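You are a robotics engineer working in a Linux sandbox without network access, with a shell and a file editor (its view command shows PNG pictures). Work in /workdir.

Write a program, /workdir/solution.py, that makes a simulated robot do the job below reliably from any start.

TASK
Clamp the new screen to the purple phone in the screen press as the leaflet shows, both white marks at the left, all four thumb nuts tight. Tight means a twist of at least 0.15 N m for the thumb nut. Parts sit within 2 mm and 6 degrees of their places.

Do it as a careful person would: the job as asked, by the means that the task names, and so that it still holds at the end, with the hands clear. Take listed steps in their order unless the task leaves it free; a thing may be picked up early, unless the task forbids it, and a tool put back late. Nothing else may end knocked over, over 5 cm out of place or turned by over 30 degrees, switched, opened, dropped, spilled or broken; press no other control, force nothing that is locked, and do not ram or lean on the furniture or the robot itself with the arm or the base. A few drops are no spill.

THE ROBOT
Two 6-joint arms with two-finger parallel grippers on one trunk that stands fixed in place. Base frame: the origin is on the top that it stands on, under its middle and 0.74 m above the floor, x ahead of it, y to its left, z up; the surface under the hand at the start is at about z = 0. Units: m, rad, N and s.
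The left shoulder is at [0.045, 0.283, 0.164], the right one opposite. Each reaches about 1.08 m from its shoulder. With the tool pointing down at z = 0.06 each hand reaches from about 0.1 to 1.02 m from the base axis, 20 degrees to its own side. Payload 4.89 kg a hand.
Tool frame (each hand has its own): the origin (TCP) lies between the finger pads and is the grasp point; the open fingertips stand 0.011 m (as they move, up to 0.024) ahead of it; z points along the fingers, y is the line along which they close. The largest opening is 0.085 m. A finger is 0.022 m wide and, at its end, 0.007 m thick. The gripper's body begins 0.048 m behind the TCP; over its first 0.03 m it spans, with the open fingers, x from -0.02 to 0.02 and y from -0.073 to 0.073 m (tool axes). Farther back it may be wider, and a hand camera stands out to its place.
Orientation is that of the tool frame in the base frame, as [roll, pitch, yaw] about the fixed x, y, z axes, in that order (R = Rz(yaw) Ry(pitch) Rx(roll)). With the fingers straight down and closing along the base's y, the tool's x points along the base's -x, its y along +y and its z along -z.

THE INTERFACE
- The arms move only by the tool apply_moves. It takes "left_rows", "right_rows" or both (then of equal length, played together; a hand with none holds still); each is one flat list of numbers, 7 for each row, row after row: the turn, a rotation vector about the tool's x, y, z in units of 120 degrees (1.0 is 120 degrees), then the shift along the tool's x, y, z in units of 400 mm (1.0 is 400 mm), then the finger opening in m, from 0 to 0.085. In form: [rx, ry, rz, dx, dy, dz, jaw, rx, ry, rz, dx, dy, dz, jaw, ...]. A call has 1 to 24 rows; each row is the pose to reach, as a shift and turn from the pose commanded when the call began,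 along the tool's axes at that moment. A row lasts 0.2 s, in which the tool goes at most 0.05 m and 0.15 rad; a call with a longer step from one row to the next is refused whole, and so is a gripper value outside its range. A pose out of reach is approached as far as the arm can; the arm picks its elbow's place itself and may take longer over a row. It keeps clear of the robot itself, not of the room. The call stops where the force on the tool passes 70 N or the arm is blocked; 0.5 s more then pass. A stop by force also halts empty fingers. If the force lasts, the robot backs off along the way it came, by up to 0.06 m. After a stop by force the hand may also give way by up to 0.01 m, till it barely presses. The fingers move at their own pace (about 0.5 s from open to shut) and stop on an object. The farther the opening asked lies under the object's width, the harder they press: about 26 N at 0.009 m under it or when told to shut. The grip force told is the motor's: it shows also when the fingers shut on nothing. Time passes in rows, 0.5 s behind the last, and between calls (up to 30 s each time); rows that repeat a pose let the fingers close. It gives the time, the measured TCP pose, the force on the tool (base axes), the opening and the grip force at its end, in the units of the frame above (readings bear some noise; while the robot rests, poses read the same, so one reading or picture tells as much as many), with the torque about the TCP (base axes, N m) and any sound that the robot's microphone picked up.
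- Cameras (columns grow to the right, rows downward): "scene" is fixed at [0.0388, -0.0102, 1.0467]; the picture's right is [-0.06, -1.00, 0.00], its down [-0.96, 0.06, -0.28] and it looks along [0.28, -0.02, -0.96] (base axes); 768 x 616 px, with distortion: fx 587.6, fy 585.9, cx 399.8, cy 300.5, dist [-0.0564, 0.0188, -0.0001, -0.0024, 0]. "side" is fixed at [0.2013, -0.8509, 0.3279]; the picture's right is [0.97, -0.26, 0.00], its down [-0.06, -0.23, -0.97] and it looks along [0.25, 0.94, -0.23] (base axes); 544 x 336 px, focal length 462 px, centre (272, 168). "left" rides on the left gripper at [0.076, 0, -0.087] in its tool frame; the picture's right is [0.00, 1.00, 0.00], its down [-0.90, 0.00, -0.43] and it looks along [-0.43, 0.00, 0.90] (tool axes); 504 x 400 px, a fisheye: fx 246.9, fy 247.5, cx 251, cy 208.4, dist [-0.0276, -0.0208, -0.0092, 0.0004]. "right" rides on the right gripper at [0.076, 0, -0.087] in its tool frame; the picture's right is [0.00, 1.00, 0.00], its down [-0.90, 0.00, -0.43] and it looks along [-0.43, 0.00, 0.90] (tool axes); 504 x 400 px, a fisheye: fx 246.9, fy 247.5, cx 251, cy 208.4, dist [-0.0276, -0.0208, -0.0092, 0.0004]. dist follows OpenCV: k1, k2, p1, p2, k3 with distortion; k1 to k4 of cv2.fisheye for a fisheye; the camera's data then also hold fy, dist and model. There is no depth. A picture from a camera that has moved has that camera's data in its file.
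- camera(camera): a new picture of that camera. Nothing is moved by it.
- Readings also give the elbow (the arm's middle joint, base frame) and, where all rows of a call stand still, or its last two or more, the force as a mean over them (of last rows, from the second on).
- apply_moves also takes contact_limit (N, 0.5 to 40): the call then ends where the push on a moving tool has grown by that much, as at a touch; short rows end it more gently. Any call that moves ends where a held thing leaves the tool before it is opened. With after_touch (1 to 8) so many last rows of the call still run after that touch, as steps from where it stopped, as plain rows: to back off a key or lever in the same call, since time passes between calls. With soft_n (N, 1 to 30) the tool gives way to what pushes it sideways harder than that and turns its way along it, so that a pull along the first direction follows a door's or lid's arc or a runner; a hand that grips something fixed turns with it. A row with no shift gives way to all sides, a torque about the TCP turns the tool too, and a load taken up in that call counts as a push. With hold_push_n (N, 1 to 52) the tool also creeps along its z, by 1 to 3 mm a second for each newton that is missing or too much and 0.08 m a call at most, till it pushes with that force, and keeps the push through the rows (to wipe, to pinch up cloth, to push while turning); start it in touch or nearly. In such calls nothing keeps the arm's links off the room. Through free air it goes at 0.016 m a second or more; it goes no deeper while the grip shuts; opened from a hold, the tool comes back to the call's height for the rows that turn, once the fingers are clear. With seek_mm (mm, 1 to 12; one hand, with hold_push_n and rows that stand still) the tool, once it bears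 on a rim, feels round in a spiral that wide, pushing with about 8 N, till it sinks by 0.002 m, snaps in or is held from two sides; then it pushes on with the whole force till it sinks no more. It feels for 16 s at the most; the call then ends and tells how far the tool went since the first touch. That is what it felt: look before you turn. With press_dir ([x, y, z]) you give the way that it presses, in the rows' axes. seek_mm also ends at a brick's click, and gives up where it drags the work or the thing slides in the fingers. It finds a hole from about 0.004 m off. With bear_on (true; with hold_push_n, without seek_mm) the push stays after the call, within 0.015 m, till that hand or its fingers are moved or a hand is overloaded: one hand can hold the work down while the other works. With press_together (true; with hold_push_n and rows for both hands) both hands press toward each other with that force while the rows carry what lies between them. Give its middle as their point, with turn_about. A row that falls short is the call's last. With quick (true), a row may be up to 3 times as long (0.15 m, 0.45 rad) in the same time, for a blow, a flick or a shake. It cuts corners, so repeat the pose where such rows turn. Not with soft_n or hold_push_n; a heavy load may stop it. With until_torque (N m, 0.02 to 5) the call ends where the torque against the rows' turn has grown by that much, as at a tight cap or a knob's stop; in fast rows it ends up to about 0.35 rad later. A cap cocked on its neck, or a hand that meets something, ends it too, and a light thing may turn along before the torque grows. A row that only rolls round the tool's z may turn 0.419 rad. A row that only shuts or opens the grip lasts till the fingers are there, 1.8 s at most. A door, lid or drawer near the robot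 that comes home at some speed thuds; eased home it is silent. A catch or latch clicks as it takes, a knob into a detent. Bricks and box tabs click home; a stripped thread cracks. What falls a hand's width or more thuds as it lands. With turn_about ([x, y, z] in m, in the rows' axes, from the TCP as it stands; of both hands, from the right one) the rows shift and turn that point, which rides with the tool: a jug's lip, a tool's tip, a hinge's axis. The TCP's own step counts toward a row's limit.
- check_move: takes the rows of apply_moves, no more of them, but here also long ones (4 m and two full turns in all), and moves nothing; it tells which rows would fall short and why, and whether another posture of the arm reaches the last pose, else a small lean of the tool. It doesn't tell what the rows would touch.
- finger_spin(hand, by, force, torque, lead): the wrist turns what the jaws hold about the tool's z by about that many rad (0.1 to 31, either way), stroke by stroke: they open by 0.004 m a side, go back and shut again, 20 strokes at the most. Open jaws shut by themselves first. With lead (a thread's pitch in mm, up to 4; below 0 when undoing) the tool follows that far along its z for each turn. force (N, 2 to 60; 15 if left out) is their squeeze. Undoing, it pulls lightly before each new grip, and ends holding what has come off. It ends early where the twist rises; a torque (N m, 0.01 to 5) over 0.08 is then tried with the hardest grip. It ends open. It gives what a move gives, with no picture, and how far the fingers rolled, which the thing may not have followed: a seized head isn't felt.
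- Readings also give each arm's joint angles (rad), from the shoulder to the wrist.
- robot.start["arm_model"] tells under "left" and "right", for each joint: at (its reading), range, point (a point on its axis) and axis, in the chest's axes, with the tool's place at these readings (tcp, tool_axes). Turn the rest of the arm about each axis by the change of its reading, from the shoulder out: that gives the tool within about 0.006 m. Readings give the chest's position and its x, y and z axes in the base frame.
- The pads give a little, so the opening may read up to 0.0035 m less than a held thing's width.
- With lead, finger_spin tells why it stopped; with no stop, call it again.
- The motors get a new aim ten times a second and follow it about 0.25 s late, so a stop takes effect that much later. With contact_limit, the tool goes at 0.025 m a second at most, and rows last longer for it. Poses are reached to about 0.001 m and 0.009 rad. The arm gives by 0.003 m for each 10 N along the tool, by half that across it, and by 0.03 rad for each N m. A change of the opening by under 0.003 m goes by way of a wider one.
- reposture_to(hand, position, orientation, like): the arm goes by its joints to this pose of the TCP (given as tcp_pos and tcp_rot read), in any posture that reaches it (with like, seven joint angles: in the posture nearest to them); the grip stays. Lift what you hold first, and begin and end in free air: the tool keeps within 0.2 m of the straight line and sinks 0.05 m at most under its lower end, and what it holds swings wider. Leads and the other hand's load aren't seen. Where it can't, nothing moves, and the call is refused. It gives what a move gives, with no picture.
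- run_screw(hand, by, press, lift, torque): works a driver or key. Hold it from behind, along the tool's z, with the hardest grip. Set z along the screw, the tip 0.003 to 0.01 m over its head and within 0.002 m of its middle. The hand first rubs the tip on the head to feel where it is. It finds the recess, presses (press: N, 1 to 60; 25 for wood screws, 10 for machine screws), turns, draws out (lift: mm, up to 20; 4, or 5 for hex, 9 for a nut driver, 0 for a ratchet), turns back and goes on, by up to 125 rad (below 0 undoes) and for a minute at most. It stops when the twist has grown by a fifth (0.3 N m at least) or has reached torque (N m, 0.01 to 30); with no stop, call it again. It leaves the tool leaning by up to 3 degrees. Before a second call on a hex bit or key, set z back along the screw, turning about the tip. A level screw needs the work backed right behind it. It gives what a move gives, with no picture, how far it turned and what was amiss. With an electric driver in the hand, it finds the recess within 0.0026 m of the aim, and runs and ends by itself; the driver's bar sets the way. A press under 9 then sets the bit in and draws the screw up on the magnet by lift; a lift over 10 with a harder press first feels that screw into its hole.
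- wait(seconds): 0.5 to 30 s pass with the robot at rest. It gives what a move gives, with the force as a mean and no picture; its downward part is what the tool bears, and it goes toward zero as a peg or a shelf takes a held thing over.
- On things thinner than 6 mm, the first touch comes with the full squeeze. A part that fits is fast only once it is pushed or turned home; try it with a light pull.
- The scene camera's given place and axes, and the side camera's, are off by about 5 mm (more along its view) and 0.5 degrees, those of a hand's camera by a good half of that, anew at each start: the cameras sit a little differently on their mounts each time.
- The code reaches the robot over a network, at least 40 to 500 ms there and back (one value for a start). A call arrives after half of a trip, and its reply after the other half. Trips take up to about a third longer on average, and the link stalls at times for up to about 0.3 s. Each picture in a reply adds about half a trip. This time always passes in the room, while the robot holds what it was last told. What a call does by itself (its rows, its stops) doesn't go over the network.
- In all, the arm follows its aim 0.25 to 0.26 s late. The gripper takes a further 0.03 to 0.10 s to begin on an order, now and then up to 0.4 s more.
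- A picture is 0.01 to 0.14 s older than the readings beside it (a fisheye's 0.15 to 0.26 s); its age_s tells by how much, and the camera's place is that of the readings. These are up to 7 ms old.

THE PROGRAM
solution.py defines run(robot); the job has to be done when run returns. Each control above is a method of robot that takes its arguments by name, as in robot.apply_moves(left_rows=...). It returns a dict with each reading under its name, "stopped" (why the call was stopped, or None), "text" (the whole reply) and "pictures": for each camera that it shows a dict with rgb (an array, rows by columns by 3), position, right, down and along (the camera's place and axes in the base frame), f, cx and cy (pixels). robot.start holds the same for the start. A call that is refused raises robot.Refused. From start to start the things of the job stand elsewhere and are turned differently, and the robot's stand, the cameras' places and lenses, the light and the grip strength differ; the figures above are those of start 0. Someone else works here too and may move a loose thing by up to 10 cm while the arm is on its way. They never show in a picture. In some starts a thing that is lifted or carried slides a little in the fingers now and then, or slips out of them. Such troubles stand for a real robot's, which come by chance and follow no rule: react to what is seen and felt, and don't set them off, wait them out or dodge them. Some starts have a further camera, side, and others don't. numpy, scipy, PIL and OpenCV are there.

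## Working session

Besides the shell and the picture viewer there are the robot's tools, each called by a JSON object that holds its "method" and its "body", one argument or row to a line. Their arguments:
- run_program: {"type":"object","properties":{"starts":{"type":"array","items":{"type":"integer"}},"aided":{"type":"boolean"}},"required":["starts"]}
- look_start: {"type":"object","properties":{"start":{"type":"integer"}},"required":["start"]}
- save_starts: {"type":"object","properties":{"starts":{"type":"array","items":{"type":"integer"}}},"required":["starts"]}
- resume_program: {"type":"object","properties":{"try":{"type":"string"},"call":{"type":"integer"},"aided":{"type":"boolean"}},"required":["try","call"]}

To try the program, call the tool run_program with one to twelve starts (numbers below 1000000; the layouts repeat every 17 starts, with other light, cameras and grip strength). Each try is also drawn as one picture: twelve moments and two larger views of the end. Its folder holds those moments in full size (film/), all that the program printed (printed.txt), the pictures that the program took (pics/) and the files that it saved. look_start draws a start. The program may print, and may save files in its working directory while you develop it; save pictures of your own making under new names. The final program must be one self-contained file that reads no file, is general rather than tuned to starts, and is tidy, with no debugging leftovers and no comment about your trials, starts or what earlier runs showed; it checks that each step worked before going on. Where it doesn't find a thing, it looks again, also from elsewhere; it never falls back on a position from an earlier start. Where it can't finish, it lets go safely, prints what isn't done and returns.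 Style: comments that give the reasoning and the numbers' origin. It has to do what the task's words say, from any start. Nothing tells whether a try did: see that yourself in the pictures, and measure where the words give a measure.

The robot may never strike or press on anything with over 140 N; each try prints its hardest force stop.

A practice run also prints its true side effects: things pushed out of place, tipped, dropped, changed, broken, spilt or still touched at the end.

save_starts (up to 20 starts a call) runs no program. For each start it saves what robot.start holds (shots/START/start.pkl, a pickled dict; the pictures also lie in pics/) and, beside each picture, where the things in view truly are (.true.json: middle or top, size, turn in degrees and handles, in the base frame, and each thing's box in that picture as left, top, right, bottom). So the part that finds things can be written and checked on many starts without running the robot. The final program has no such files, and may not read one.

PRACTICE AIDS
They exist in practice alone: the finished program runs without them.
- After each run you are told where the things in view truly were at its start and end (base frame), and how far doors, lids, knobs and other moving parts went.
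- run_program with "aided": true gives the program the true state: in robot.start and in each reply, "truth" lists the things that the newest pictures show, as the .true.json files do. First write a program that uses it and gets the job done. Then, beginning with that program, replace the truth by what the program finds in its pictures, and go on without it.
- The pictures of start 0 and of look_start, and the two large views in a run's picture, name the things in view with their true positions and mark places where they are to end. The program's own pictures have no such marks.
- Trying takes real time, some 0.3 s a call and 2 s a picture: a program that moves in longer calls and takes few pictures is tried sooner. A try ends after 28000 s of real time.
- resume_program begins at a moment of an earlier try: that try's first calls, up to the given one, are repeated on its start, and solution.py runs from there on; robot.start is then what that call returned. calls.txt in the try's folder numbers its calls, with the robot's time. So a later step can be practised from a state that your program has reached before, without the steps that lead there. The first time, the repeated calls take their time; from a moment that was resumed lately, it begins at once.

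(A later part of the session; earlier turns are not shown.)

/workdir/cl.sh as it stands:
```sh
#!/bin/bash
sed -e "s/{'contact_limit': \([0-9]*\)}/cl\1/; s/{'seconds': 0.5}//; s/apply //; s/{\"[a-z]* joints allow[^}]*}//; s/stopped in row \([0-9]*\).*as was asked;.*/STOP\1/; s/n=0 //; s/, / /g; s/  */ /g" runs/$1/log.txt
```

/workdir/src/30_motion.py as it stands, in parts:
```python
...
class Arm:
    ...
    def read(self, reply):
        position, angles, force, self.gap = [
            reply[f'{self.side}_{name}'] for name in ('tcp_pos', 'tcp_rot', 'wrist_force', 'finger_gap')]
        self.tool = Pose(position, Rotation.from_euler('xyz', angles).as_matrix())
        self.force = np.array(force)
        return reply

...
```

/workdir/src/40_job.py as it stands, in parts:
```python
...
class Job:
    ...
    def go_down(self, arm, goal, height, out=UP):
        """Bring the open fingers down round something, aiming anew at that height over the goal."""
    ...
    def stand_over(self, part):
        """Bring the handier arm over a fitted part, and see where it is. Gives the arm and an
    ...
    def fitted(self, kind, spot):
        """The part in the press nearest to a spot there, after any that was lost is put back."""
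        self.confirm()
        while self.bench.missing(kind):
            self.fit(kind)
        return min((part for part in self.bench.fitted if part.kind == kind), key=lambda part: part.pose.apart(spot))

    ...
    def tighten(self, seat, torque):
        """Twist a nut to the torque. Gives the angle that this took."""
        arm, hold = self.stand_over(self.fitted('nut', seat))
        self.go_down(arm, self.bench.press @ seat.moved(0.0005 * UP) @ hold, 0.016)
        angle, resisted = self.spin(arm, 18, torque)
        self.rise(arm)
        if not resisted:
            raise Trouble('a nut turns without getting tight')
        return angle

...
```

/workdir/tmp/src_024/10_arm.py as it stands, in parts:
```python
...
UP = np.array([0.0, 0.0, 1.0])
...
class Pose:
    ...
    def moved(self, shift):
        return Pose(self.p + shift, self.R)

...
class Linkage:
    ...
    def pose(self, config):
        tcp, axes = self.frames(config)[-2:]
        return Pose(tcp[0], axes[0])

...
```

```bash
cd /workdir; python3 - <<'E'
def sub(p,old,new):
    s=open(p).read(); assert s.count(old)==1,(p,old,s.count(old)); open(p,'w').write(s.replace(old,new))
sub('src/40_job.py',"""        arm, hold = self.stand_over(self.fitted('nut', seat))
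        self.go_down(arm, self.bench.press @ seat.moved(0.0005 * UP) @ hold, 0.016)
""","""        nut = self.fitted('nut', seat)
        arm, hold = self.stand_over(nut)
        self.go_down(arm, self.bench.press @ nut.pose.moved(0.0005 * UP) @ hold, 0.016)
""")
E
./cl.sh 025_start17 | awk '/INJECT screen/{f=1} f' | head -75 | cut -c1-230
```

```text
INJECT screen 0.172
#116 t=223.6 l n=3 p=[391.4 158.8 115.6] r=[3.141 -0.002 1.47] F=[-0.2 0.5 -0.3] T=[-0.02 -0.01 -0.02] gap=0.0 20.8 
PRINT Trouble: the screen slipped out of the fingers
== recover 
== fit screen
#117 t=224.7 l n=1 p=[391.5 158.7 120.0] r=[-3.141 -0.002 1.576] F=[-1.8 0.4 0.6] T=[-0.02 0.03 -0.01] gap=0.0855 0.1 
#118 t=225.7 wait l p=[391.5 158.7 119.8] r=[-3.141 -0.002 1.576] F=[0.6 -0.6 0.3] T=[-0.02 0.04 0.05] gap=0.0855 0.0 
#119 camera left pic 23
#120 t=229.2 l n=13 p=[389.3 157.6 118.2] r=[-3.14 0.0 -0.002] F=[-0.3 -0.3 -0.9] T=[0.04 0.0 0.03] gap=0.0855 0.2 
#121 t=230.2 wait l p=[389.3 157.6 118.2] r=[-3.14 0.0 -0.003] F=[0.6 0.0 0.1] T=[0.01 0.02 -0.03] gap=0.0855 0.1 
#122 camera left pic 24
#123 t=235.4 l n=22 p=[390.4 158.5 120.0] r=[-3.14 0.005 2.764] F=[0.4 0.0 -0.4] T=[-0.01 0.04 0.03] gap=0.0855 0.0 
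#124 t=236.6 l n=3 p=[391.9 158.2 119.4] r=[3.14 -0.002 3.142] F=[0.4 0.3 -0.2] T=[0.0 -0.01 0.0] gap=0.0855 0.1 
#125 t=237.6 wait l p=[392.1 158.6 119.2] r=[3.14 -0.002 3.14] F=[-0.4 -0.6 0.6] T=[0.03 0.01 0.0] gap=0.0855 0.0 
#126 camera left pic 25
 measure filled press 0.0015 d=[0.0 -0.5 -0.0] [-0.0 0.0 -2.0] share 0.86 at [356.6 57.7 -0.0] -98.2 tilt 0.0 | true [0.4 0.3 0.0] yaw -98.0 tilt 0
 measure filled press 0.0015 d=[0.4 0.3 0.0] [0.0 -0.0 1.0] share 0.83 at [356.9 57.3 -0.0] -98.1 tilt 0.0 | true [0.1 0.7 0.0] yaw -98.0 tilt 0
 measure filled press 0.0015 d=[-0.4 0.1 -0.0] [-0.0 0.0 2.0] share 0.80 at [357.0 57.6 -0.0] -98.0 tilt 0.0 | true [-0.0 0.4 0.0] yaw -98.0 tilt 0
 measure screen mark 0.002 d=[0.2 -0.4 -0.1] [0.0 -0.0 0.0] share 0.52 at [356.8 57.8 20.9] -97.9 tilt 0.0 | true [98.2 174.2 -20.9] yaw -92.0 tilt 0
 seated (0.0s) screen [0.2 -0.4 -0.1] share 0.00 multi
 search screen [391. 159.] [456 233 1]0.77 [344 -21 13]0.48 [512 42 30]0.29 [537 18 66]0.29 [538 141 30]0.28 [536 108 18]0.28
 pin screen g=0.000 [456.0 232.8 -0.0] 88.0 tilt 0.0 share 1.00 steady True | true [-1.0 -0.8 0.0] yaw -92.0 tilt 0
 measure screen mark 0.001 d=[0.0 0.0 0.0] [0.0 0.0 0.0] share 0.00 at [456.0 232.8 -0.0] 88.0 tilt 0.0 | true [-1.0 -0.8 0.0] yaw -92.0 tilt 0
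 measure screen mark 0.001 d=[-0.2 -0.1 -0.0] [0.0 -0.0 0.0] share 1.00 at [455.8 232.9 -0.0] -92.0 tilt 0.0 | true [-0.8 -0.9 0.0] yaw -92.0 tilt 0
 pin screen g=0.022 [342.3 -16.8 15.8] -72.6 tilt 42.7 share 0.50 steady False | true [112.8 249.5 -15.5] yaw -92.0 tilt 0
#127 t=242.2 l n=3 p=[457.0 234.1 122.0] r=[-3.14 -0.005 3.138] F=[-0.3 -0.1 -0.3] T=[0.03 0.04 -0.01] gap=0.0855 0.0 
#128 t=243.3 wait l p=[457.2 233.8 122.2] r=[3.14 -0.002 3.14] F=[-0.5 0.2 0.7] T=[0.03 0.01 0.0] gap=0.0855 0.0 
#129 camera left pic 26
#130 t=246.7 l n=13 p=[454.4 232.4 117.4] r=[-3.14 0.0 -1.569] F=[0.2 -0.4 0.3] T=[0.0 -0.05 0.04] gap=0.0855 0.0 
#131 t=247.7 wait l p=[454.4 232.4 117.5] r=[-3.14 0.0 -1.571] F=[-0.1 0.0 -0.2] T=[0.01 0.01 0.01] gap=0.0855 0.0 
#132 camera left pic 27
#133 t=252.9 l n=22 p=[456.2 233.3 120.6] r=[-3.137 0.003 1.95] F=[0.1 0.5 -1.1] T=[-0.01 0.01 -0.01] gap=0.0855 0.0 
#134 t=254.1 l n=3 p=[455.7 232.1 119.5] r=[3.14 -0.005 1.565] F=[0.0 -0.8 -0.8] T=[-0.04 -0.02 0.04] gap=0.0855 0.0 
#135 t=255.2 wait l p=[455.6 232.1 119.5] r=[3.138 -0.005 1.569] F=[0.0 0.5 1.1] T=[0.01 0.01 0.03] gap=0.0855 0.0 
#136 camera left pic 28
 search screen [456. 233.] [456 233 0]0.67 [584 106 20]0.28 [560 144 34]0.28 [604 132 43]0.28 [537 96 43]0.28 [579 69 45]0.28
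 pin screen g=0.000 [455.3 232.5 -0.3] -92.0 tilt 0.0 share 0.94 steady True | true [-0.3 -0.5 0.3] yaw -92.0 tilt 0
 measure screen mark 0.001 d=[0.2 -0.2 0.0] [0.0 0.0 0.0] share 1.00 at [455.1 232.3 -0.3] -92.0 tilt 0.0 | true [-0.1 -0.3 0.3] yaw -92.0 tilt 0
 measure screen mark 0.001 d=[0.0 -0.0 0.0] [0.0 0.0 0.0] share 0.12 at [455.3 232.5 -0.3] 88.0 tilt 0.0 | true [-0.3 -0.5 0.3] yaw -92.0 tilt 0
 examine (7.3s) screen [455.3 232.5 -0.3] -92.0 tilt 0.0 askew False | true [-0.3 -0.5 0.3] yaw -92.0 tilt 0
 picking (0.2s) screen 3.31 left lean -0.55 roll 0.00 open 0.070 at [ 7.3 0. 20.3] direct True
#137 t=260.1 l n=5 p=[458.0 293.0 115.4] r=[3.14 0.553 1.534] F=[1.1 0.4 0.0] T=[-0.03 0.01 -0.01] gap=0.0704 0.0 
#138 t=264.9 l n=21 cl6 p=[455.0 241.6 27.1] r=[3.141 0.552 1.534] F=[-0.8 -0.7 0.8] T=[0.0 -0.02 0.01] gap=0.0704 0.0 
#139 t=265.9 l n=2 cl6 p=[455.4 236.7 22.4] r=[-3.14 0.551 1.536] F=[1.1 1.1 2.0] T=[0.0 0.03 0.02] gap=0.0704 0.3 
#140 t=267.4 l n=2 p=[456.1 237.2 27.8] r=[3.136 0.553 1.532] F=[0.5 0.6 17.9] T=[0.0 -0.02 0.02] gap=0.0 19.2 
#141 t=269.7 l n=2 p=[455.8 237.2 28.6] r=[3.136 0.553 1.532] F=[-0.8 -0.7 0.0] T=[0.01 0.0 -0.01] gap=0.0699 0.1 
PRINT Trouble: the fingers shut to 0.0000 m which is not the width of the screen
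== recover 
#142 t=271.1 l n=4 p=[455.4 243.5 32.1] r=[-3.136 0.546 1.538] F=[0.2 0.9 0.0] T=[-0.01 -0.04 -0.01] gap=0.0699 0.0 
#143 t=272.6 l n=5 p=[454.6 289.3 116.1] r=[3.136 0.555 1.54] F=[-0.7 0.0 -0.8] T=[0.02 0.03 0.02] gap=0.0699 0.0 
== fit screen
#144 t=275.2 l n=8 p=[456.3 233.2 118.0] r=[-3.14 -0.003 0.778] F=[0.4 -0.4 -1.1] T=[0.01 -0.01 0.01] gap=0.0848 0.0 
#145 t=276.3 wait l p=[456.3 233.4 118.1] r=[-3.142 -0.003 0.78] F=[0.4 -0.1 -0.9] T=[-0.02 0.01 -0.01] gap=0.0848 0.1 
#146 camera left pic 29
#147 t=279.6 l n=13 p=[456.7 232.6 120.9] r=[3.14 0.005 2.356] F=[-0.8 -0.6 0.7] T=[0.0 -0.01 0.02] gap=0.0848 0.0 
#148 t=280.7 wait l p=[456.7 232.6 120.9] r=[3.14 0.006 2.352] F=[0.1 0.1 0.5] T=[0.05 0.01 0.01] gap=0.0848 0.1 
#149 camera left pic 30
#150 t=284.1 l n=13 p=[454.9 232.3 119.6] r=[3.134 -0.004 -2.353] F=[0.1 0.4 0.4] T=[0.01 0.03 -0.01] gap=0.0848 0.0 
#151 t=285.2 wait l p=[454.9 232.3 119.7] r=[3.135 -0.004 -2.355] F=[0.2 0.1 0.2] T=[0.03 -0.01 -0.04] gap=0.0848 0.0 
#152 camera left pic 31
 search screen [455. 233.] [454 231 -2]0.69 [362 118 7]0.36 [538 88 57]0.28 [561 177 48]0.28 [537 141 4]0.28 [622 118 29]0.28
 pin screen g=0.000 [452.9 230.7 -0.3] 89.9 tilt 0.0 share 1.00 steady True | true [0.1 0.3 0.3] yaw -90.0 tilt 0
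 measure screen mark 0.001 d=[0.0 0.0 0.0] [0.0 0.0 0.0] share 0.00 at [452.9 230.7 -0.3] 89.9 tilt 0.0 | true [0.1 0.3 0.3] yaw -90.0 tilt 0
 measure screen mark 0.001 d=[-0.0 0.0 -0.0] [-0.0 -0.0 -0.0] share 0.98 at [452.9 230.7 -0.3] -90.1 tilt 0.0 | true [0.1 0.3 0.3] yaw -90.0 tilt 0
 examine (3.8s) screen [452.9 230.7 -0.3] -90.1 tilt 0.0 askew False | true [0.1 0.3 0.3] yaw -90.0 tilt 0
 picking (0.2s) screen 3.25 left lean 0.55 roll -0.00 open 0.070 at [-7.3 -0. 20.3] direct True
#153 t=290.8 l n=8 p=[453.3 290.7 114.6] r=[3.14 -0.548 -1.567] F=[0.5 0.0 0.0] T=[0.04 -0.01 0.0] gap=0.0701 0.0 
#154 t=295.5 l n=21 cl6 p=[453.6 239.9 27.9] r=[-3.136 -0.552 -1.579] F=[0.4 0.8 -0.5] T=[0.01 0.04 -0.01] gap=0.0701 0.1 
#155 t=296.5 l n=2 cl6 p=[452.7 235.1 22.6] r=[-3.138 -0.552 -1.578] F=[0.5 -0.1 0.6] T=[-0.06 0.0 -0.01] gap=0.0701 0.1 
#156 t=298.5 l n=2 p=[453.6 235.1 28.0] r=[3.14 -0.553 -1.569] F=[-1.5 0.6 15.3] T=[-0.03 0.02 0.0] gap=0.0003 18.7 
#157 t=300.8 l n=2 p=[453.4 235.4 28.6] r=[3.14 -0.553 -1.569] F=[0.5 -0.3 -0.1] T=[0.0 0.0 -0.01] gap=0.0696 0.0 
PRINT Trouble: the fingers shut to 0.0003 m which is not the width of the screen
== recover 
#158 t=302.1 l n=4 p=[452.5 241.5 31.9] r=[3.14 -0.555 -1.569] F=[-0.3 0.0 0.0] T=[0.01 -0.01 0.0] gap=0.0696 0.1 
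#159 t=303.7 l n=5 p=[453.4 287.9 114.7] r=[-3.141 -0.555 -1.569] F=[0.1 0.3 0.9] T=[0.02 0.01 0.0] gap=0.0696 0.1 
```

```bash
cd /workdir; grep -l "dragging" runs/*/log.txt | tr '\n' ' '; ./cl.sh 025_start22 | awk '/INJECT phone/{f=1} f' | grep -v "wait\|camera" | cut -c1-200 | awk 'NR<4 || /fit screen/{g=1} g' | grep -v "^#" | head -70
```

```text
runs/022_start11/log.txt runs/022_start12/log.txt runs/022_start15/log.txt runs/025_start26/log.txt INJECT phone 0.114
PRINT Trouble: the phone slipped out of the fingers
== recover 
== fit phone
 measure press 0.0015 d=[-0.6 -0.1 -0.0] [-0.0 0.0 -2.0] share 0.67 at [321.0 -45.1 -0.0] -100.2 tilt 0.0 | true [-0.0 -0.9 0.0] yaw -100.0 tilt 0
 measure press 0.0015 d=[0.6 0.4 0.0] [-0.0 -0.0 3.0] share 0.72 at [321.4 -45.8 -0.0] -100.0 tilt 0.0 | true [-0.4 -0.2 0.0] yaw -100.0 tilt 0
 measure press 0.0015 d=[0.2 -0.0 0.0] [0.0 0.0 -2.0] share 0.76 at [321.3 -46.0 -0.0] -100.2 tilt 0.0 | true [-0.3 -0.0 0.0] yaw -100.0 tilt 0
 measure phone 0.002 d=[0.6 -0.2 0.0] [0.0 0.0 0.0] share 0.00 at [321.0 -46.5 14.0] -100.2 tilt 0.0 | true [-12.0 113.5 8.0] yaw -74.0 tilt 16
 seated (0.0s) phone [0.6 -0.2 0.0] share 0.00 multi
 search phone [324. -14.] [309 71 21]0.77 [357 36 8]0.44 [315 -100 7]0.41 [282 -102 25]0.39 [298 -131 15]0.38 [408 78 9]0.34
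 pin phone g=0.014 [308.4 65.1 21.5] -73.6 tilt 15.4 share 0.93 steady False | true [0.5 0.9 0.6] yaw -74.0 tilt 16
 pin phone g=0.014 [355.5 35.5 3.5] -68.0 tilt 68.8 share 0.42 steady False | true [-49.8 29.9 21.0] yaw -74.0 tilt 16
 pin phone g=0.014 [317.1 -100.5 14.0] -11.9 tilt 0.0 share 0.23 steady False | true [-8.1 167.5 8.0] yaw -74.0 tilt 16
 pin phone g=0.014 [281.8 -96.9 27.3] -178.4 tilt 35.9 share 0.30 steady False | true [27.4 166.2 -4.6] yaw -74.0 tilt 16
 measure press 0.0015 d=[-0.1 0.3 -0.0] [0.0 -0.0 -1.0] share 0.56 at [321.6 -45.9 -0.0] -100.2 tilt 0.0 | true [-0.6 -0.1 0.0] yaw -100.0 tilt 0
 measure press 0.01 d=[-0.6 3.9 -0.0] [0.0 0.0 34.0] share 0.21 at [325.2 -28.2 -0.0] -100.1 tilt 0.0 | true [-4.2 -17.8 0.0] yaw -100.0 tilt 0
 measure press 0.0015 d=[-0.2 -0.3 0.0] [0.0 -0.0 2.0] share 0.68 at [321.4 -45.7 -0.0] -100.1 tilt 0.0 | true [-0.4 -0.3 0.0] yaw -100.0 tilt 0
 measure press 0.0015 d=[0.8 -0.1 0.0] [-0.0 -0.0 2.0] share 0.60 at [321.1 -46.4 -0.0] -100.0 tilt 0.0 | true [-0.1 0.4 0.0] yaw -100.0 tilt 0
 measure phone 0.002 d=[0.9 0.1 0.0] [-0.0 0.0 -0.0] share 0.03 at [321.1 -47.3 14.0] -100.0 tilt 0.0 | true [-12.1 114.3 8.0] yaw -74.0 tilt 16
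 seated (0.0s) phone [0.9 0.1 0.0] share 0.03 multi
 search phone [308. 65.] [309 68 26]0.78 [318 36 27]0.53 [299 -97 40]0.49 [343 55 27]0.43 [418 175 40]0.41 [336 -60 53]0.39
 pin phone g=0.014 [308.5 64.9 21.3] -73.8 tilt 15.9 share 0.94 steady False | true [0.4 1.0 0.8] yaw -74.0 tilt 16
 pin phone g=0.014 [317.2 34.9 14.0] -75.3 tilt 0.0 share 0.41 steady False | true [-8.2 32.1 8.0] yaw -74.0 tilt 16
 pin phone g=0.014 [300.0 -95.4 37.4] -64.3 tilt 40.4 share 0.43 steady False | true [9.1 165.0 -14.4] yaw -74.0 tilt 16
 examine (10.4s) phone [308.5 64.9 21.3] -73.8 tilt 15.9 askew True | true [0.4 1.0 0.8] yaw -74.0 tilt 16
 rescuing (1.2s) phone 0.15 right lean -0.00 roll 0.11 open 0.074 at [ 0. -0. 11.9] direct False
== set_down 
 resting_place (0.1s) [282.0 181.4 12.0] -90.0 tilt 0.0 rest [282.0 181.4 12.0] -90.0 tilt 0.0
 search phone [282. 181.] [284 183 9]0.71 [418 195 14]0.56 [337 17 -2]0.51 [384 223 15]0.35 [386 49 18]0.34
 pin phone g=0.012 [282.3 182.0 11.8] -89.7 tilt 0.0 share 0.95 steady True | true [0.7 0.0 0.2] yaw -90.0 tilt 0
 measure phone 0.01 d=[0.0 -0.0 -0.0] [0.0 0.0 -0.0] share 0.95 at [282.3 182.0 11.8] -89.7 tilt 0.0 | true [0.7 0.0 0.2] yaw -90.0 tilt 0
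 measure phone 0.01 d=[-4.0 0.0 -0.0] [-0.0 -0.0 2.0] share 0.71 at [282.3 178.0 11.8] 90.4 tilt 0.0 | true [0.7 4.0 0.2] yaw -90.0 tilt 0
 pin phone g=0.012 [413.0 198.2 10.3] 139.7 tilt 13.4 share 0.44 steady False | true [-130.4 -17.0 1.8] yaw -90.0 tilt 0
 pin phone g=0.014 [338.0 16.6 -7.7] -9.3 tilt 41.3 share 0.56 steady False | true [-54.5 168.0 20.7] yaw -90.0 tilt 0
 examine (5.1s) phone [282.3 182.0 11.8] -89.7 tilt 0.0 askew False | true [0.7 0.0 0.2] yaw -90.0 tilt 0
 picking (0.1s) phone 0.29 right lean -0.00 roll 0.00 open 0.074 at [ 0. 0. 16.4] direct True
 measure phone 0.002 d=[-0.1 0.0 0.5] [-0.0 -7.0 -1.0] share 1.00 at [282.4 181.9 12.3] -89.7 tilt 0.3 | true [0.6 0.1 -0.3] yaw -90.0 tilt 0
 measure phone 0.008 d=[0.2 0.0 0.8] [-1.0 -12.0 -1.0] share 1.00 at [282.5 181.6 12.6] -89.7 tilt 0.6 | true [0.5 0.3 -0.6] yaw -90.0 tilt 0
 measure phone 0.002 d=[0.1 0.0 0.2] [-0.0 -3.0 -0.0] share 1.00 at [321.9 -46.9 72.2] -100.3 tilt 0.4 | true [0.1 0.9 -0.2] yaw -100.0 tilt 0
 measure phone 0.008 d=[0.2 0.0 0.3] [-0.0 -5.0 -0.0] share 1.00 at [321.9 -47.0 72.4] -100.3 tilt 0.5 | true [0.1 1.0 -0.4] yaw -100.0 tilt 0
 measure press 0.0015 d=[-0.8 -0.2 -0.0] [-0.0 0.0 2.0] share 0.79 at [321.0 -45.6 -0.0] -99.9 tilt 0.0 | true [-0.0 -0.4 0.0] yaw -100.0 tilt 0
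 measure phone 0.002 d=[0.1 0.0 0.2] [0.0 -2.0 -0.0] share 1.00 at [320.3 -45.2 40.9] -99.8 tilt 0.9 | true [-0.3 0.1 -0.9] yaw -100.0 tilt 1
 measure phone 0.008 d=[0.3 0.0 0.4] [0.0 -5.0 -0.0] share 1.00 at [320.3 -45.3 41.1] -99.8 tilt 1.1 | true [-0.3 0.3 -1.1] yaw -100.0 tilt 1
 measure press 0.0015 d=[-0.5 0.3 -0.0] [0.0 0.0 -1.0] share 0.83 at [321.4 -45.1 -0.0] -100.0 tilt 0.0 | true [-0.4 -0.9 0.0] yaw -100.0 tilt 0
 lower (0.0s) 13.3 miss [0.2 0.6 13.3]
 feel (0.0s) -0.5 miss [0.4 -0.0 -0.5]
 measure filled press 0.0015 d=[0.5 0.0 -0.0] [-0.0 -0.0 -2.0] share 0.75 at [321.4 -45.6 -0.0] -100.1 tilt 0.0 | true [-0.4 -0.4 0.0] yaw -100.0 tilt 0
 measure phone 0.002 d=[0.2 0.2 0.1] [0.0 -0.0 -0.0] share 1.00 at [321.5 -45.8 14.1] -100.1 tilt 0.0 | true [-0.5 0.8 -0.1] yaw -100.0 tilt 0
 seated (0.0s) phone [0.2 0.2 0.1] share 1.00
== fit screen
 picking (0.1s) screen 0.29 right lean 0.00 roll -0.00 open 0.070 at [ 0. 0. 16.8] direct True
 notice (1.3s) screen[405 208]0.79 buffer[336 87]1.00 buffer[457 205]0.58
 measure screen 0.01 d=[2.4 2.7 0.0] [0.0 0.0 64.0] share 0.53 at [408.5 208.0 3.0] -38.3 tilt 0.0 | true [-3.5 -2.0 9.0] yaw -38.0 tilt 2
 measure screen mark 0.001 d=[0.0 0.0 0.0] [0.0 0.0 0.0] share 0.00 at [408.5 208.0 3.0] -38.3 tilt 0.0 | true [-3.5 -2.0 9.0] yaw -38.0 tilt 2
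 measure screen mark 0.001 d=[0.0 0.0 0.0] [0.0 0.0 0.0] share 0.00 at [408.5 208.0 3.0] 141.7 tilt 0.0 | true [-3.5 -2.0 9.0] yaw -38.0 tilt 2
 picking (0.1s) screen 4.47 right lean 0.55 roll 0.00 open 0.070 at [-7.3 -0. 20.3] direct True
 notice (1.5s) buffer[432 356]0.98 screen[406 206]0.83 buffer[337 87]1.00
 measure screen 0.01 d=[3.8 0.5 0.0] [-0.0 -0.0 -42.0] share 0.65 at [409.2 204.1 3.0] -38.4 tilt 0.0 | true [-4.2 1.9 9.0] yaw -38.0 tilt 2
 measure screen mark 0.001 d=[0.0 0.0 0.0] [0.0 0.0 0.0] share 0.00 at [409.2 204.1 3.0] -38.4 tilt 0.0 | true [-4.2 1.9 9.0] yaw -38.0 tilt 2
 measure screen mark 0.001 d=[0.0 0.0 0.0] [0.0 0.0 0.0] share 0.00 at [409.2 204.1 3.0] 141.6 tilt 0.0 | true [-4.2 1.9 9.0] yaw -38.0 tilt 2
PRINT Trouble: the screen's edges aren't those of one that lies flat
== recover 
== fit screen
 search screen [409. 204.] [406 206 10]0.68 [346 39 40]0.42 [315 39 39]0.32 [560 113 23]0.28 [561 156 14]0.28 [531 66 39]0.28
 pin screen g=0.012 [404.7 206.1 11.8] -38.0 tilt 0.0 share 0.86 steady True | true [0.3 -0.1 0.2] yaw -38.0 tilt 2
 measure screen mark 0.001 d=[0.6 -0.2 0.0] [-0.0 0.0 0.0] share 0.92 at [405.0 205.5 11.8] -38.0 tilt 0.0 | true [0.0 0.5 0.2] yaw -38.0 tilt 2
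 measure screen mark 0.001 d=[0.0 0.0 0.0] [0.0 0.0 0.0] share 0.00 at [404.7 206.1 11.8] 142.0 tilt 0.0 | true [0.3 -0.1 0.2] yaw -38.0 tilt 2
 pin screen g=0.022 [341.0 38.9 42.2] -123.4 tilt 39.1 share 0.42 steady False | true [64.1 167.7 -30.0] yaw -38.0 tilt 2
 examine (3.7s) screen [404.7 206.1 11.8] -38.0 tilt 0.0 askew False | true [0.3 -0.1 0.2] yaw -38.0 tilt 2
 picking (0.0s) screen 0.15 left lean 0.00 roll -0.00 open 0.070 at [-0. 0. 16.8] direct True
```

View /workdir/runs/025_start22/film.png

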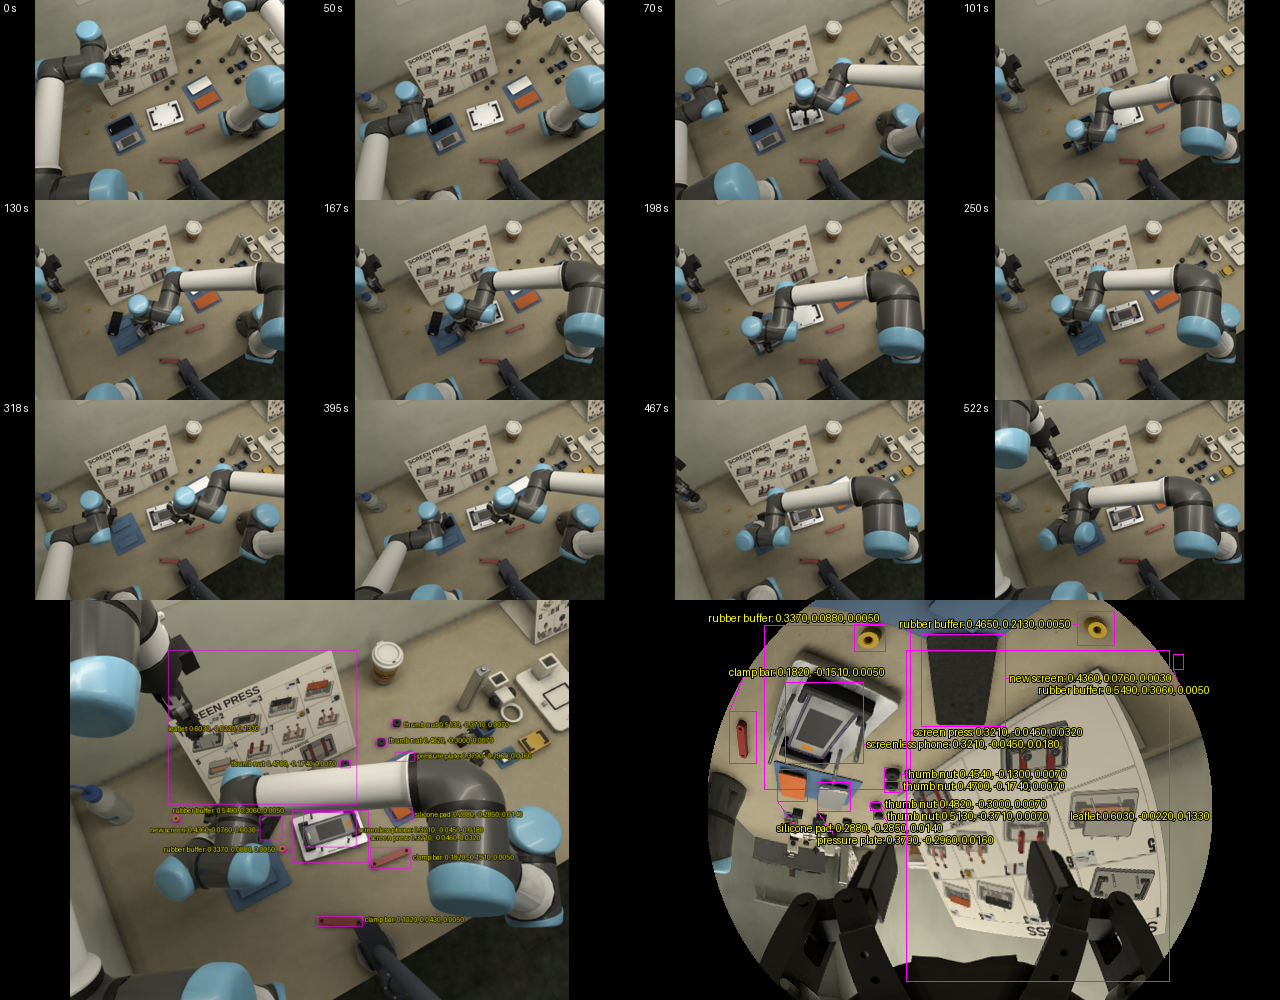

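```bash
cd /workdir; ./cl.sh 025_start22 | awk '/picking .0.0s. screen 0.15 left/{f=1} f' | grep -v "wait\|camera\|measure\| pin " | cut -c1-220 | head -80
```

```text
 picking (0.0s) screen 0.15 left lean 0.00 roll -0.00 open 0.070 at [-0. 0. 16.8] direct True
#120 t=289.0 l n=6 p=[405.5 206.2 114.7] r=[3.134 -0.002 2.479] F=[-0.8 0.0 -0.8] T=[0.02 -0.02 -0.03] gap=0.0704 0.1 
#121 t=293.2 l n=16 cl6 p=[404.4 206.5 35.8] r=[-3.138 -0.002 2.48] F=[0.1 -0.1 0.7] T=[0.02 0.0 -0.02] gap=0.0704 0.1 
#122 t=294.5 l n=2 cl6 p=[404.9 205.7 29.6] r=[-3.14 -0.002 2.48] F=[0.7 0.6 -0.1] T=[0.02 0.01 0.01] gap=0.0704 0.1 
#123 t=296.7 l n=2 p=[404.9 204.6 37.8] r=[3.124 0.004 2.478] F=[-6.6 -4.9 22.4] T=[0.42 -0.13 -0.04] gap=0.0178 31.2 
#124 t=299.1 l n=2 p=[404.8 204.9 37.5] r=[3.124 0.002 2.478] F=[0.1 0.6 -0.5] T=[0.03 -0.02 0.01] gap=0.0702 0.0 
PRINT Trouble: the fingers shut to 0.0178 m which is not the width of the screen
== recover 
#125 t=300.8 l n=4 p=[404.8 205.9 40.9] r=[3.136 0.005 2.478] F=[-0.3 -0.6 -1.0] T=[0.01 0.01 -0.05] gap=0.0702 0.0 
#126 t=302.6 l n=4 p=[404.0 204.3 116.4] r=[3.128 0.002 2.478] F=[-0.9 -0.2 0.4] T=[0.0 0.01 0.02] gap=0.0702 0.1 
== fit screen
#127 t=304.2 l n=1 p=[405.4 205.7 119.8] r=[-3.14 -0.003 2.36] F=[0.5 0.9 -0.4] T=[0.02 0.04 0.04] gap=0.0853 0.0 
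#130 t=310.0 l n=13 p=[404.6 207.6 119.3] r=[3.14 -0.004 -2.351] F=[0.2 -0.2 -0.4] T=[0.02 0.02 0.01] gap=0.0853 0.2 
#133 t=317.7 l n=22 p=[405.8 206.5 120.5] r=[3.136 0.003 1.155] F=[0.2 -0.2 -0.3] T=[0.01 -0.01 0.01] gap=0.0853 0.0 
#134 t=319.2 l n=3 p=[403.1 206.0 119.5] r=[-3.14 -0.003 0.787] F=[0.4 -0.1 0.6] T=[-0.02 0.0 -0.01] gap=0.0853 0.1 
 search screen [405. 206.] [435 241 7]0.83 [468 202 14]0.31 [555 177 48]0.28 [562 88 33]0.28 [518 135 46]0.28 [590 66 7]0.28
 examine (3.3s) screen [435.0 240.9 6.6] 130.4 tilt 6.6 askew True | true [0.0 0.0 0.4] yaw -50.0 tilt 6
 rescuing (0.6s) screen 0.57 left lean 0.00 roll 0.05 open 0.070 at [29.8 -0. 15.9] direct False
#137 t=328.1 l n=12 p=[459.2 221.8 113.7] r=[-3.084 -0.007 2.269] F=[0.2 -0.7 -0.1] T=[-0.02 0.03 -0.01] gap=0.0701 0.1 
#138 t=332.1 l n=15 cl6 p=[455.9 218.9 44.8] r=[-3.086 0.002 2.267] F=[-0.2 -0.5 0.0] T=[0.02 -0.02 0.0] gap=0.0701 0.0 
#139 t=334.2 l n=6 cl6 p=[454.5 219.5 22.6] r=[-3.086 0.0 2.276] F=[0.3 -0.2 0.1] T=[-0.03 -0.02 0.0] gap=0.0701 0.0 
#140 t=335.4 l n=1 p=[455.2 218.1 23.9] r=[-3.088 0.002 2.276] F=[0.4 -0.8 0.3] T=[-0.02 -0.02 -0.01] gap=0.0701 0.1 
#141 t=337.4 l n=2 p=[455.1 218.1 24.1] r=[-3.088 0.002 2.276] F=[-0.2 -0.1 0.7] T=[0.0 -0.04 0.0] gap=0.0557 30.6 
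#142 t=340.6 l n=11 {'soft_n': 3 'contact_limit': 6} p=[454.7 218.0 64.7] r=[-3.088 0.002 2.276] F=[0.4 0.6 0.0] T=[-0.02 0.0 -0.01] gap=0.0557 30.7 
#143 t=342.2 l n=3 p=[455.9 218.5 76.5] r=[-3.088 0.002 2.276] F=[-0.5 -0.6 -0.2] T=[-0.01 -0.04 -0.03] gap=0.0557 30.8 
#144 t=343.7 l n=3 p=[457.2 220.1 116.3] r=[-3.088 0.002 2.276] F=[-0.7 -0.5 -1.2] T=[0.0 0.0 0.03] gap=0.0557 30.6 
== set_down 
 resting_place (0.1s) [376.0 181.4 12.0] 90.0 tilt 0.0 rest [376.0 181.4 12.0] 90.0 tilt 0.0
#145 t=346.1 l n=6 p=[375.4 149.0 115.4] r=[3.142 -0.099 1.573] F=[0.3 0.6 -1.1] T=[-0.01 -0.03 0.01] gap=0.0557 31.1 
#146 t=350.6 l n=17 cl3 p=[375.3 150.4 32.8] r=[3.142 -0.103 1.569] F=[0.1 0.0 -0.6] T=[0.01 0.02 -0.03] gap=0.0557 30.9 
#147 t=353.3 l n=9 cl3 p=[376.1 148.9 26.4] r=[3.142 -0.103 1.569] F=[-0.1 -0.4 0.7] T=[-0.02 -0.02 -0.02] gap=0.0557 30.6 STOP9
#148 t=354.9 l n=2 p=[376.1 148.8 26.4] r=[3.142 -0.103 1.569] F=[0.8 0.4 0.8] T=[0.03 0.01 0.01] gap=0.0702 0.1 
#149 t=356.4 l n=3 p=[376.0 148.8 38.2] r=[3.14 -0.103 1.569] F=[-0.8 0.9 0.3] T=[-0.01 -0.03 -0.03] gap=0.0702 0.1 
#150 t=358.2 l n=4 p=[376.4 148.6 115.6] r=[3.14 -0.103 1.569] F=[-0.9 0.1 0.9] T=[0.0 0.0 0.0] gap=0.0702 0.0 
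#151 t=360.2 l n=1 p=[376.6 181.9 120.3] r=[3.14 0.0 1.569] F=[0.8 0.6 -0.3] T=[0.01 -0.03 -0.01] gap=0.0853 0.1 
#154 t=366.0 l n=13 p=[375.4 181.7 119.3] r=[3.14 -0.001 -3.136] F=[0.1 0.9 0.4] T=[-0.01 0.01 0.0] gap=0.0853 0.1 
#157 t=373.6 l n=22 p=[376.6 181.1 119.2] r=[-3.14 0.0 0.372] F=[-0.8 -0.8 -0.2] T=[0.02 0.03 -0.01] gap=0.0853 0.1 
#158 t=375.1 l n=3 p=[375.8 181.2 119.8] r=[3.14 0.004 0.007] F=[-0.5 -0.3 -0.2] T=[0.0 0.0 0.01] gap=0.0853 0.0 
 search screen [376. 181.] [376 181 12]0.66 [330 46 42]0.49 [304 20 6]0.41 [538 112 13]0.28 [516 43 46]0.28 [494 116 36]0.28
 examine (4.3s) screen [376.1 180.8 12.1] -90.1 tilt 0.0 askew False | true [-0.1 0.2 -0.1] yaw -90.0 tilt 0
 picking (0.1s) screen 0.16 left lean 0.00 roll 0.00 open 0.070 at [-0. -0. 16.8] direct True
#161 t=384.7 l n=13 p=[375.4 181.6 115.7] r=[3.138 0.004 1.566] F=[0.5 -0.1 -0.3] T=[-0.01 0.02 -0.01] gap=0.0702 0.0 
#162 t=388.9 l n=16 cl6 p=[376.9 180.2 36.1] r=[-3.14 0.0 1.569] F=[-1.2 0.6 0.0] T=[0.02 0.01 0.0] gap=0.0702 0.0 
#163 t=390.3 l n=2 cl6 p=[375.3 180.2 30.2] r=[-3.14 0.0 1.569] F=[0.5 -0.4 0.5] T=[0.0 0.0 0.0] gap=0.0702 0.1 
#164 t=391.5 l n=1 p=[376.6 180.7 28.7] r=[-3.14 0.0 1.569] F=[0.2 -0.2 -0.1] T=[0.04 0.01 0.0] gap=0.0702 0.0 
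#165 t=392.7 l n=1 p=[375.8 181.2 30.0] r=[-3.14 0.002 1.569] F=[-0.2 -0.1 -0.3] T=[0.0 -0.01 0.01] gap=0.0702 0.0 
#166 t=394.8 l n=2 p=[376.0 181.2 30.3] r=[-3.14 -0.003 1.569] F=[-0.6 -0.7 -0.4] T=[0.01 -0.01 -0.03] gap=0.0563 30.4 
#169 t=398.8 l n=3 p=[376.3 181.7 41.9] r=[-3.14 -0.002 1.569] F=[0.2 -1.3 -0.3] T=[-0.01 0.02 -0.01] gap=0.0563 30.2 
#170 t=400.7 l n=4 p=[376.5 181.2 114.7] r=[-3.14 -0.002 1.569] F=[0.5 0.1 -0.5] T=[0.01 0.04 0.02] gap=0.0563 30.7 
#171 t=403.4 r n=8 p=[-27.7 -140.2 142.1] r=[3.14 -0.004 -0.424] F=[-0.1 0.0 -0.5] T=[-0.01 0.0 -0.01] gap=0.0705 0.0 
#172 t=405.7 l n=6 p=[338.4 -13.4 114.7] r=[3.14 -0.004 1.422] F=[0.6 -0.3 -0.3] T=[0.02 0.0 0.03] gap=0.0806 0.0 
INJECT screen 0.121
#173 t=407.7 l n=3 p=[338.6 -13.1 114.7] r=[3.14 0.0 1.422] F=[0.3 0.1 0.6] T=[-0.01 0.01 -0.01] gap=0.0002 21.6 
PRINT Trouble: the screen slipped out of the fingers
== recover 
== fit screen
#174 t=409.3 l n=2 p=[338.2 -12.3 120.2] r=[3.14 0.0 1.567] F=[0.1 0.1 0.1] T=[-0.02 0.0 0.01] gap=0.0851 0.0 
#177 t=415.2 l n=13 p=[338.5 -12.8 120.4] r=[-3.141 0.0 0.002] F=[-0.6 0.7 -1.2] T=[-0.02 0.0 -0.01] gap=0.0851 0.0 
#180 t=422.9 l n=22 p=[338.6 -12.4 119.8] r=[3.138 0.0 2.764] F=[0.0 0.6 0.5] T=[-0.01 -0.02 -0.01] gap=0.0851 0.1 
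#181 t=424.5 l n=3 p=[338.9 -13.5 119.9] r=[-3.14 0.0 -3.138] F=[-0.1 -0.4 -0.7] T=[0.01 0.03 0.01] gap=0.0851 0.0 
 seated (0.1s) phone [-0.8 -0.1 -0.6] share 0.97 multi
 seated (0.1s) screen [-0.2 -0.3 -0.0] share 0.00 multi
 search screen [339. -13.] [438 77 2]0.64 [464 42 2]0.38 [485 70 20]0.33 [507 -186 42]0.29 [493 -153 41]0.29 [494 -98 62]0.29
#184 t=431.9 l n=4 p=[436.7 80.9 121.0] r=[-3.136 -0.002 3.141] F=[0.3 0.1 0.1] T=[-0.01 0.05 0.0] gap=0.0851 0.1 
#187 t=437.7 l n=13 p=[435.6 78.0 119.2] r=[3.14 0.0 -1.567] F=[-0.7 0.0 -0.7] T=[0.01 0.02 -0.01] gap=0.0851 0.1 
#190 t=445.4 l n=22 p=[436.6 78.4 119.8] r=[-3.138 0.0 1.946] F=[0.8 0.1 0.7] T=[-0.01 -0.03 0.0] gap=0.0851 0.0 
#191 t=446.9 l n=3 p=[436.5 78.4 119.6] r=[3.14 -0.005 1.569] F=[1.0 0.4 0.2] T=[0.0 0.0 -0.04] gap=0.0851 0.1 
 search screen [436. 79.] [436 78 0]0.55 [471 63 12]0.37 [515 85 -2]0.32 [595 -80 60]0.28 [559 111 22]0.28 [579 22 -14]0.28
 examine (7.6s) screen [434.9 78.4 4.6] 126.6 tilt 180.0 askew True | true [0.1 -0.4 -0.6] yaw -53.0 tilt 178
 rescuing (1.3s) screen 6.78 right lean -0.80 roll 0.00 open 0.070 at [-22.4 0. 45.1] direct False
#194 t=457.2 l n=13 p=[421.2 286.1 563.3] r=[3.138 0.005 2.045] F=[-0.6 -0.8 -0.5] T=[0.04 0.0 -0.03] gap=0.0851 0.0 
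#195 t=458.9 r n=3 p=[56.2 -62.6 143.0] r=[3.131 0.002 -0.618] F=[-0.5 0.3 -0.1] T=[-0.01 -0.03 0.02] gap=0.0705 0.1 
#196 t=461.6 r n=5 p=[180.6 61.7 144.5] r=[-3.133 -0.007 -0.778] F=[0.3 0.0 -1.0] T=[-0.03 0.02 0.01] gap=0.0705 0.1 
#197 t=467.0 r n=22 p=[358.0 98.0 108.4] r=[-2.696 0.466 2.995] F=[-0.5 0.5 -0.3] T=[0.02 0.05 0.0] gap=0.0705 0.1 
#198 t=469.9 r n=6 p=[407.3 118.4 114.6] r=[-3.14 0.795 2.21] F=[0.0 0.0 0.0] T=[0.0 0.02 -0.02] gap=0.0705 0.0 
#199 t=474.1 r n=16 cl6 p=[407.4 115.6 38.9] r=[3.138 0.803 2.206] F=[-0.5 -0.1 0.8] T=[0.02 0.01 0.02] gap=0.0705 0.0 
#200 t=475.3 r n=1 p=[406.5 117.2 39.1] r=[3.138 0.803 2.206] F=[0.5 -0.3 -0.7] T=[-0.01 -0.02 0.0] gap=0.0705 0.1 
#201 t=477.4 r n=6 cl6 p=[405.3 116.5 19.3] r=[3.138 0.803 2.206] F=[-0.9 0.0 0.8] T=[-0.01 -0.01 -0.01] gap=0.0705 0.1 
#202 t=478.6 r n=1 p=[406.8 117.2 19.3] r=[3.138 0.803 2.204] F=[1.1 0.6 0.4] T=[-0.03 0.01 0.0] gap=0.0705 0.1 
#203 t=480.2 r n=2 p=[406.2 118.2 21.8] r=[-3.14 0.803 2.211] F=[-2.4 -0.8 7.6] T=[0.08 -0.1 -0.04] gap=0.0559 30.4 
```

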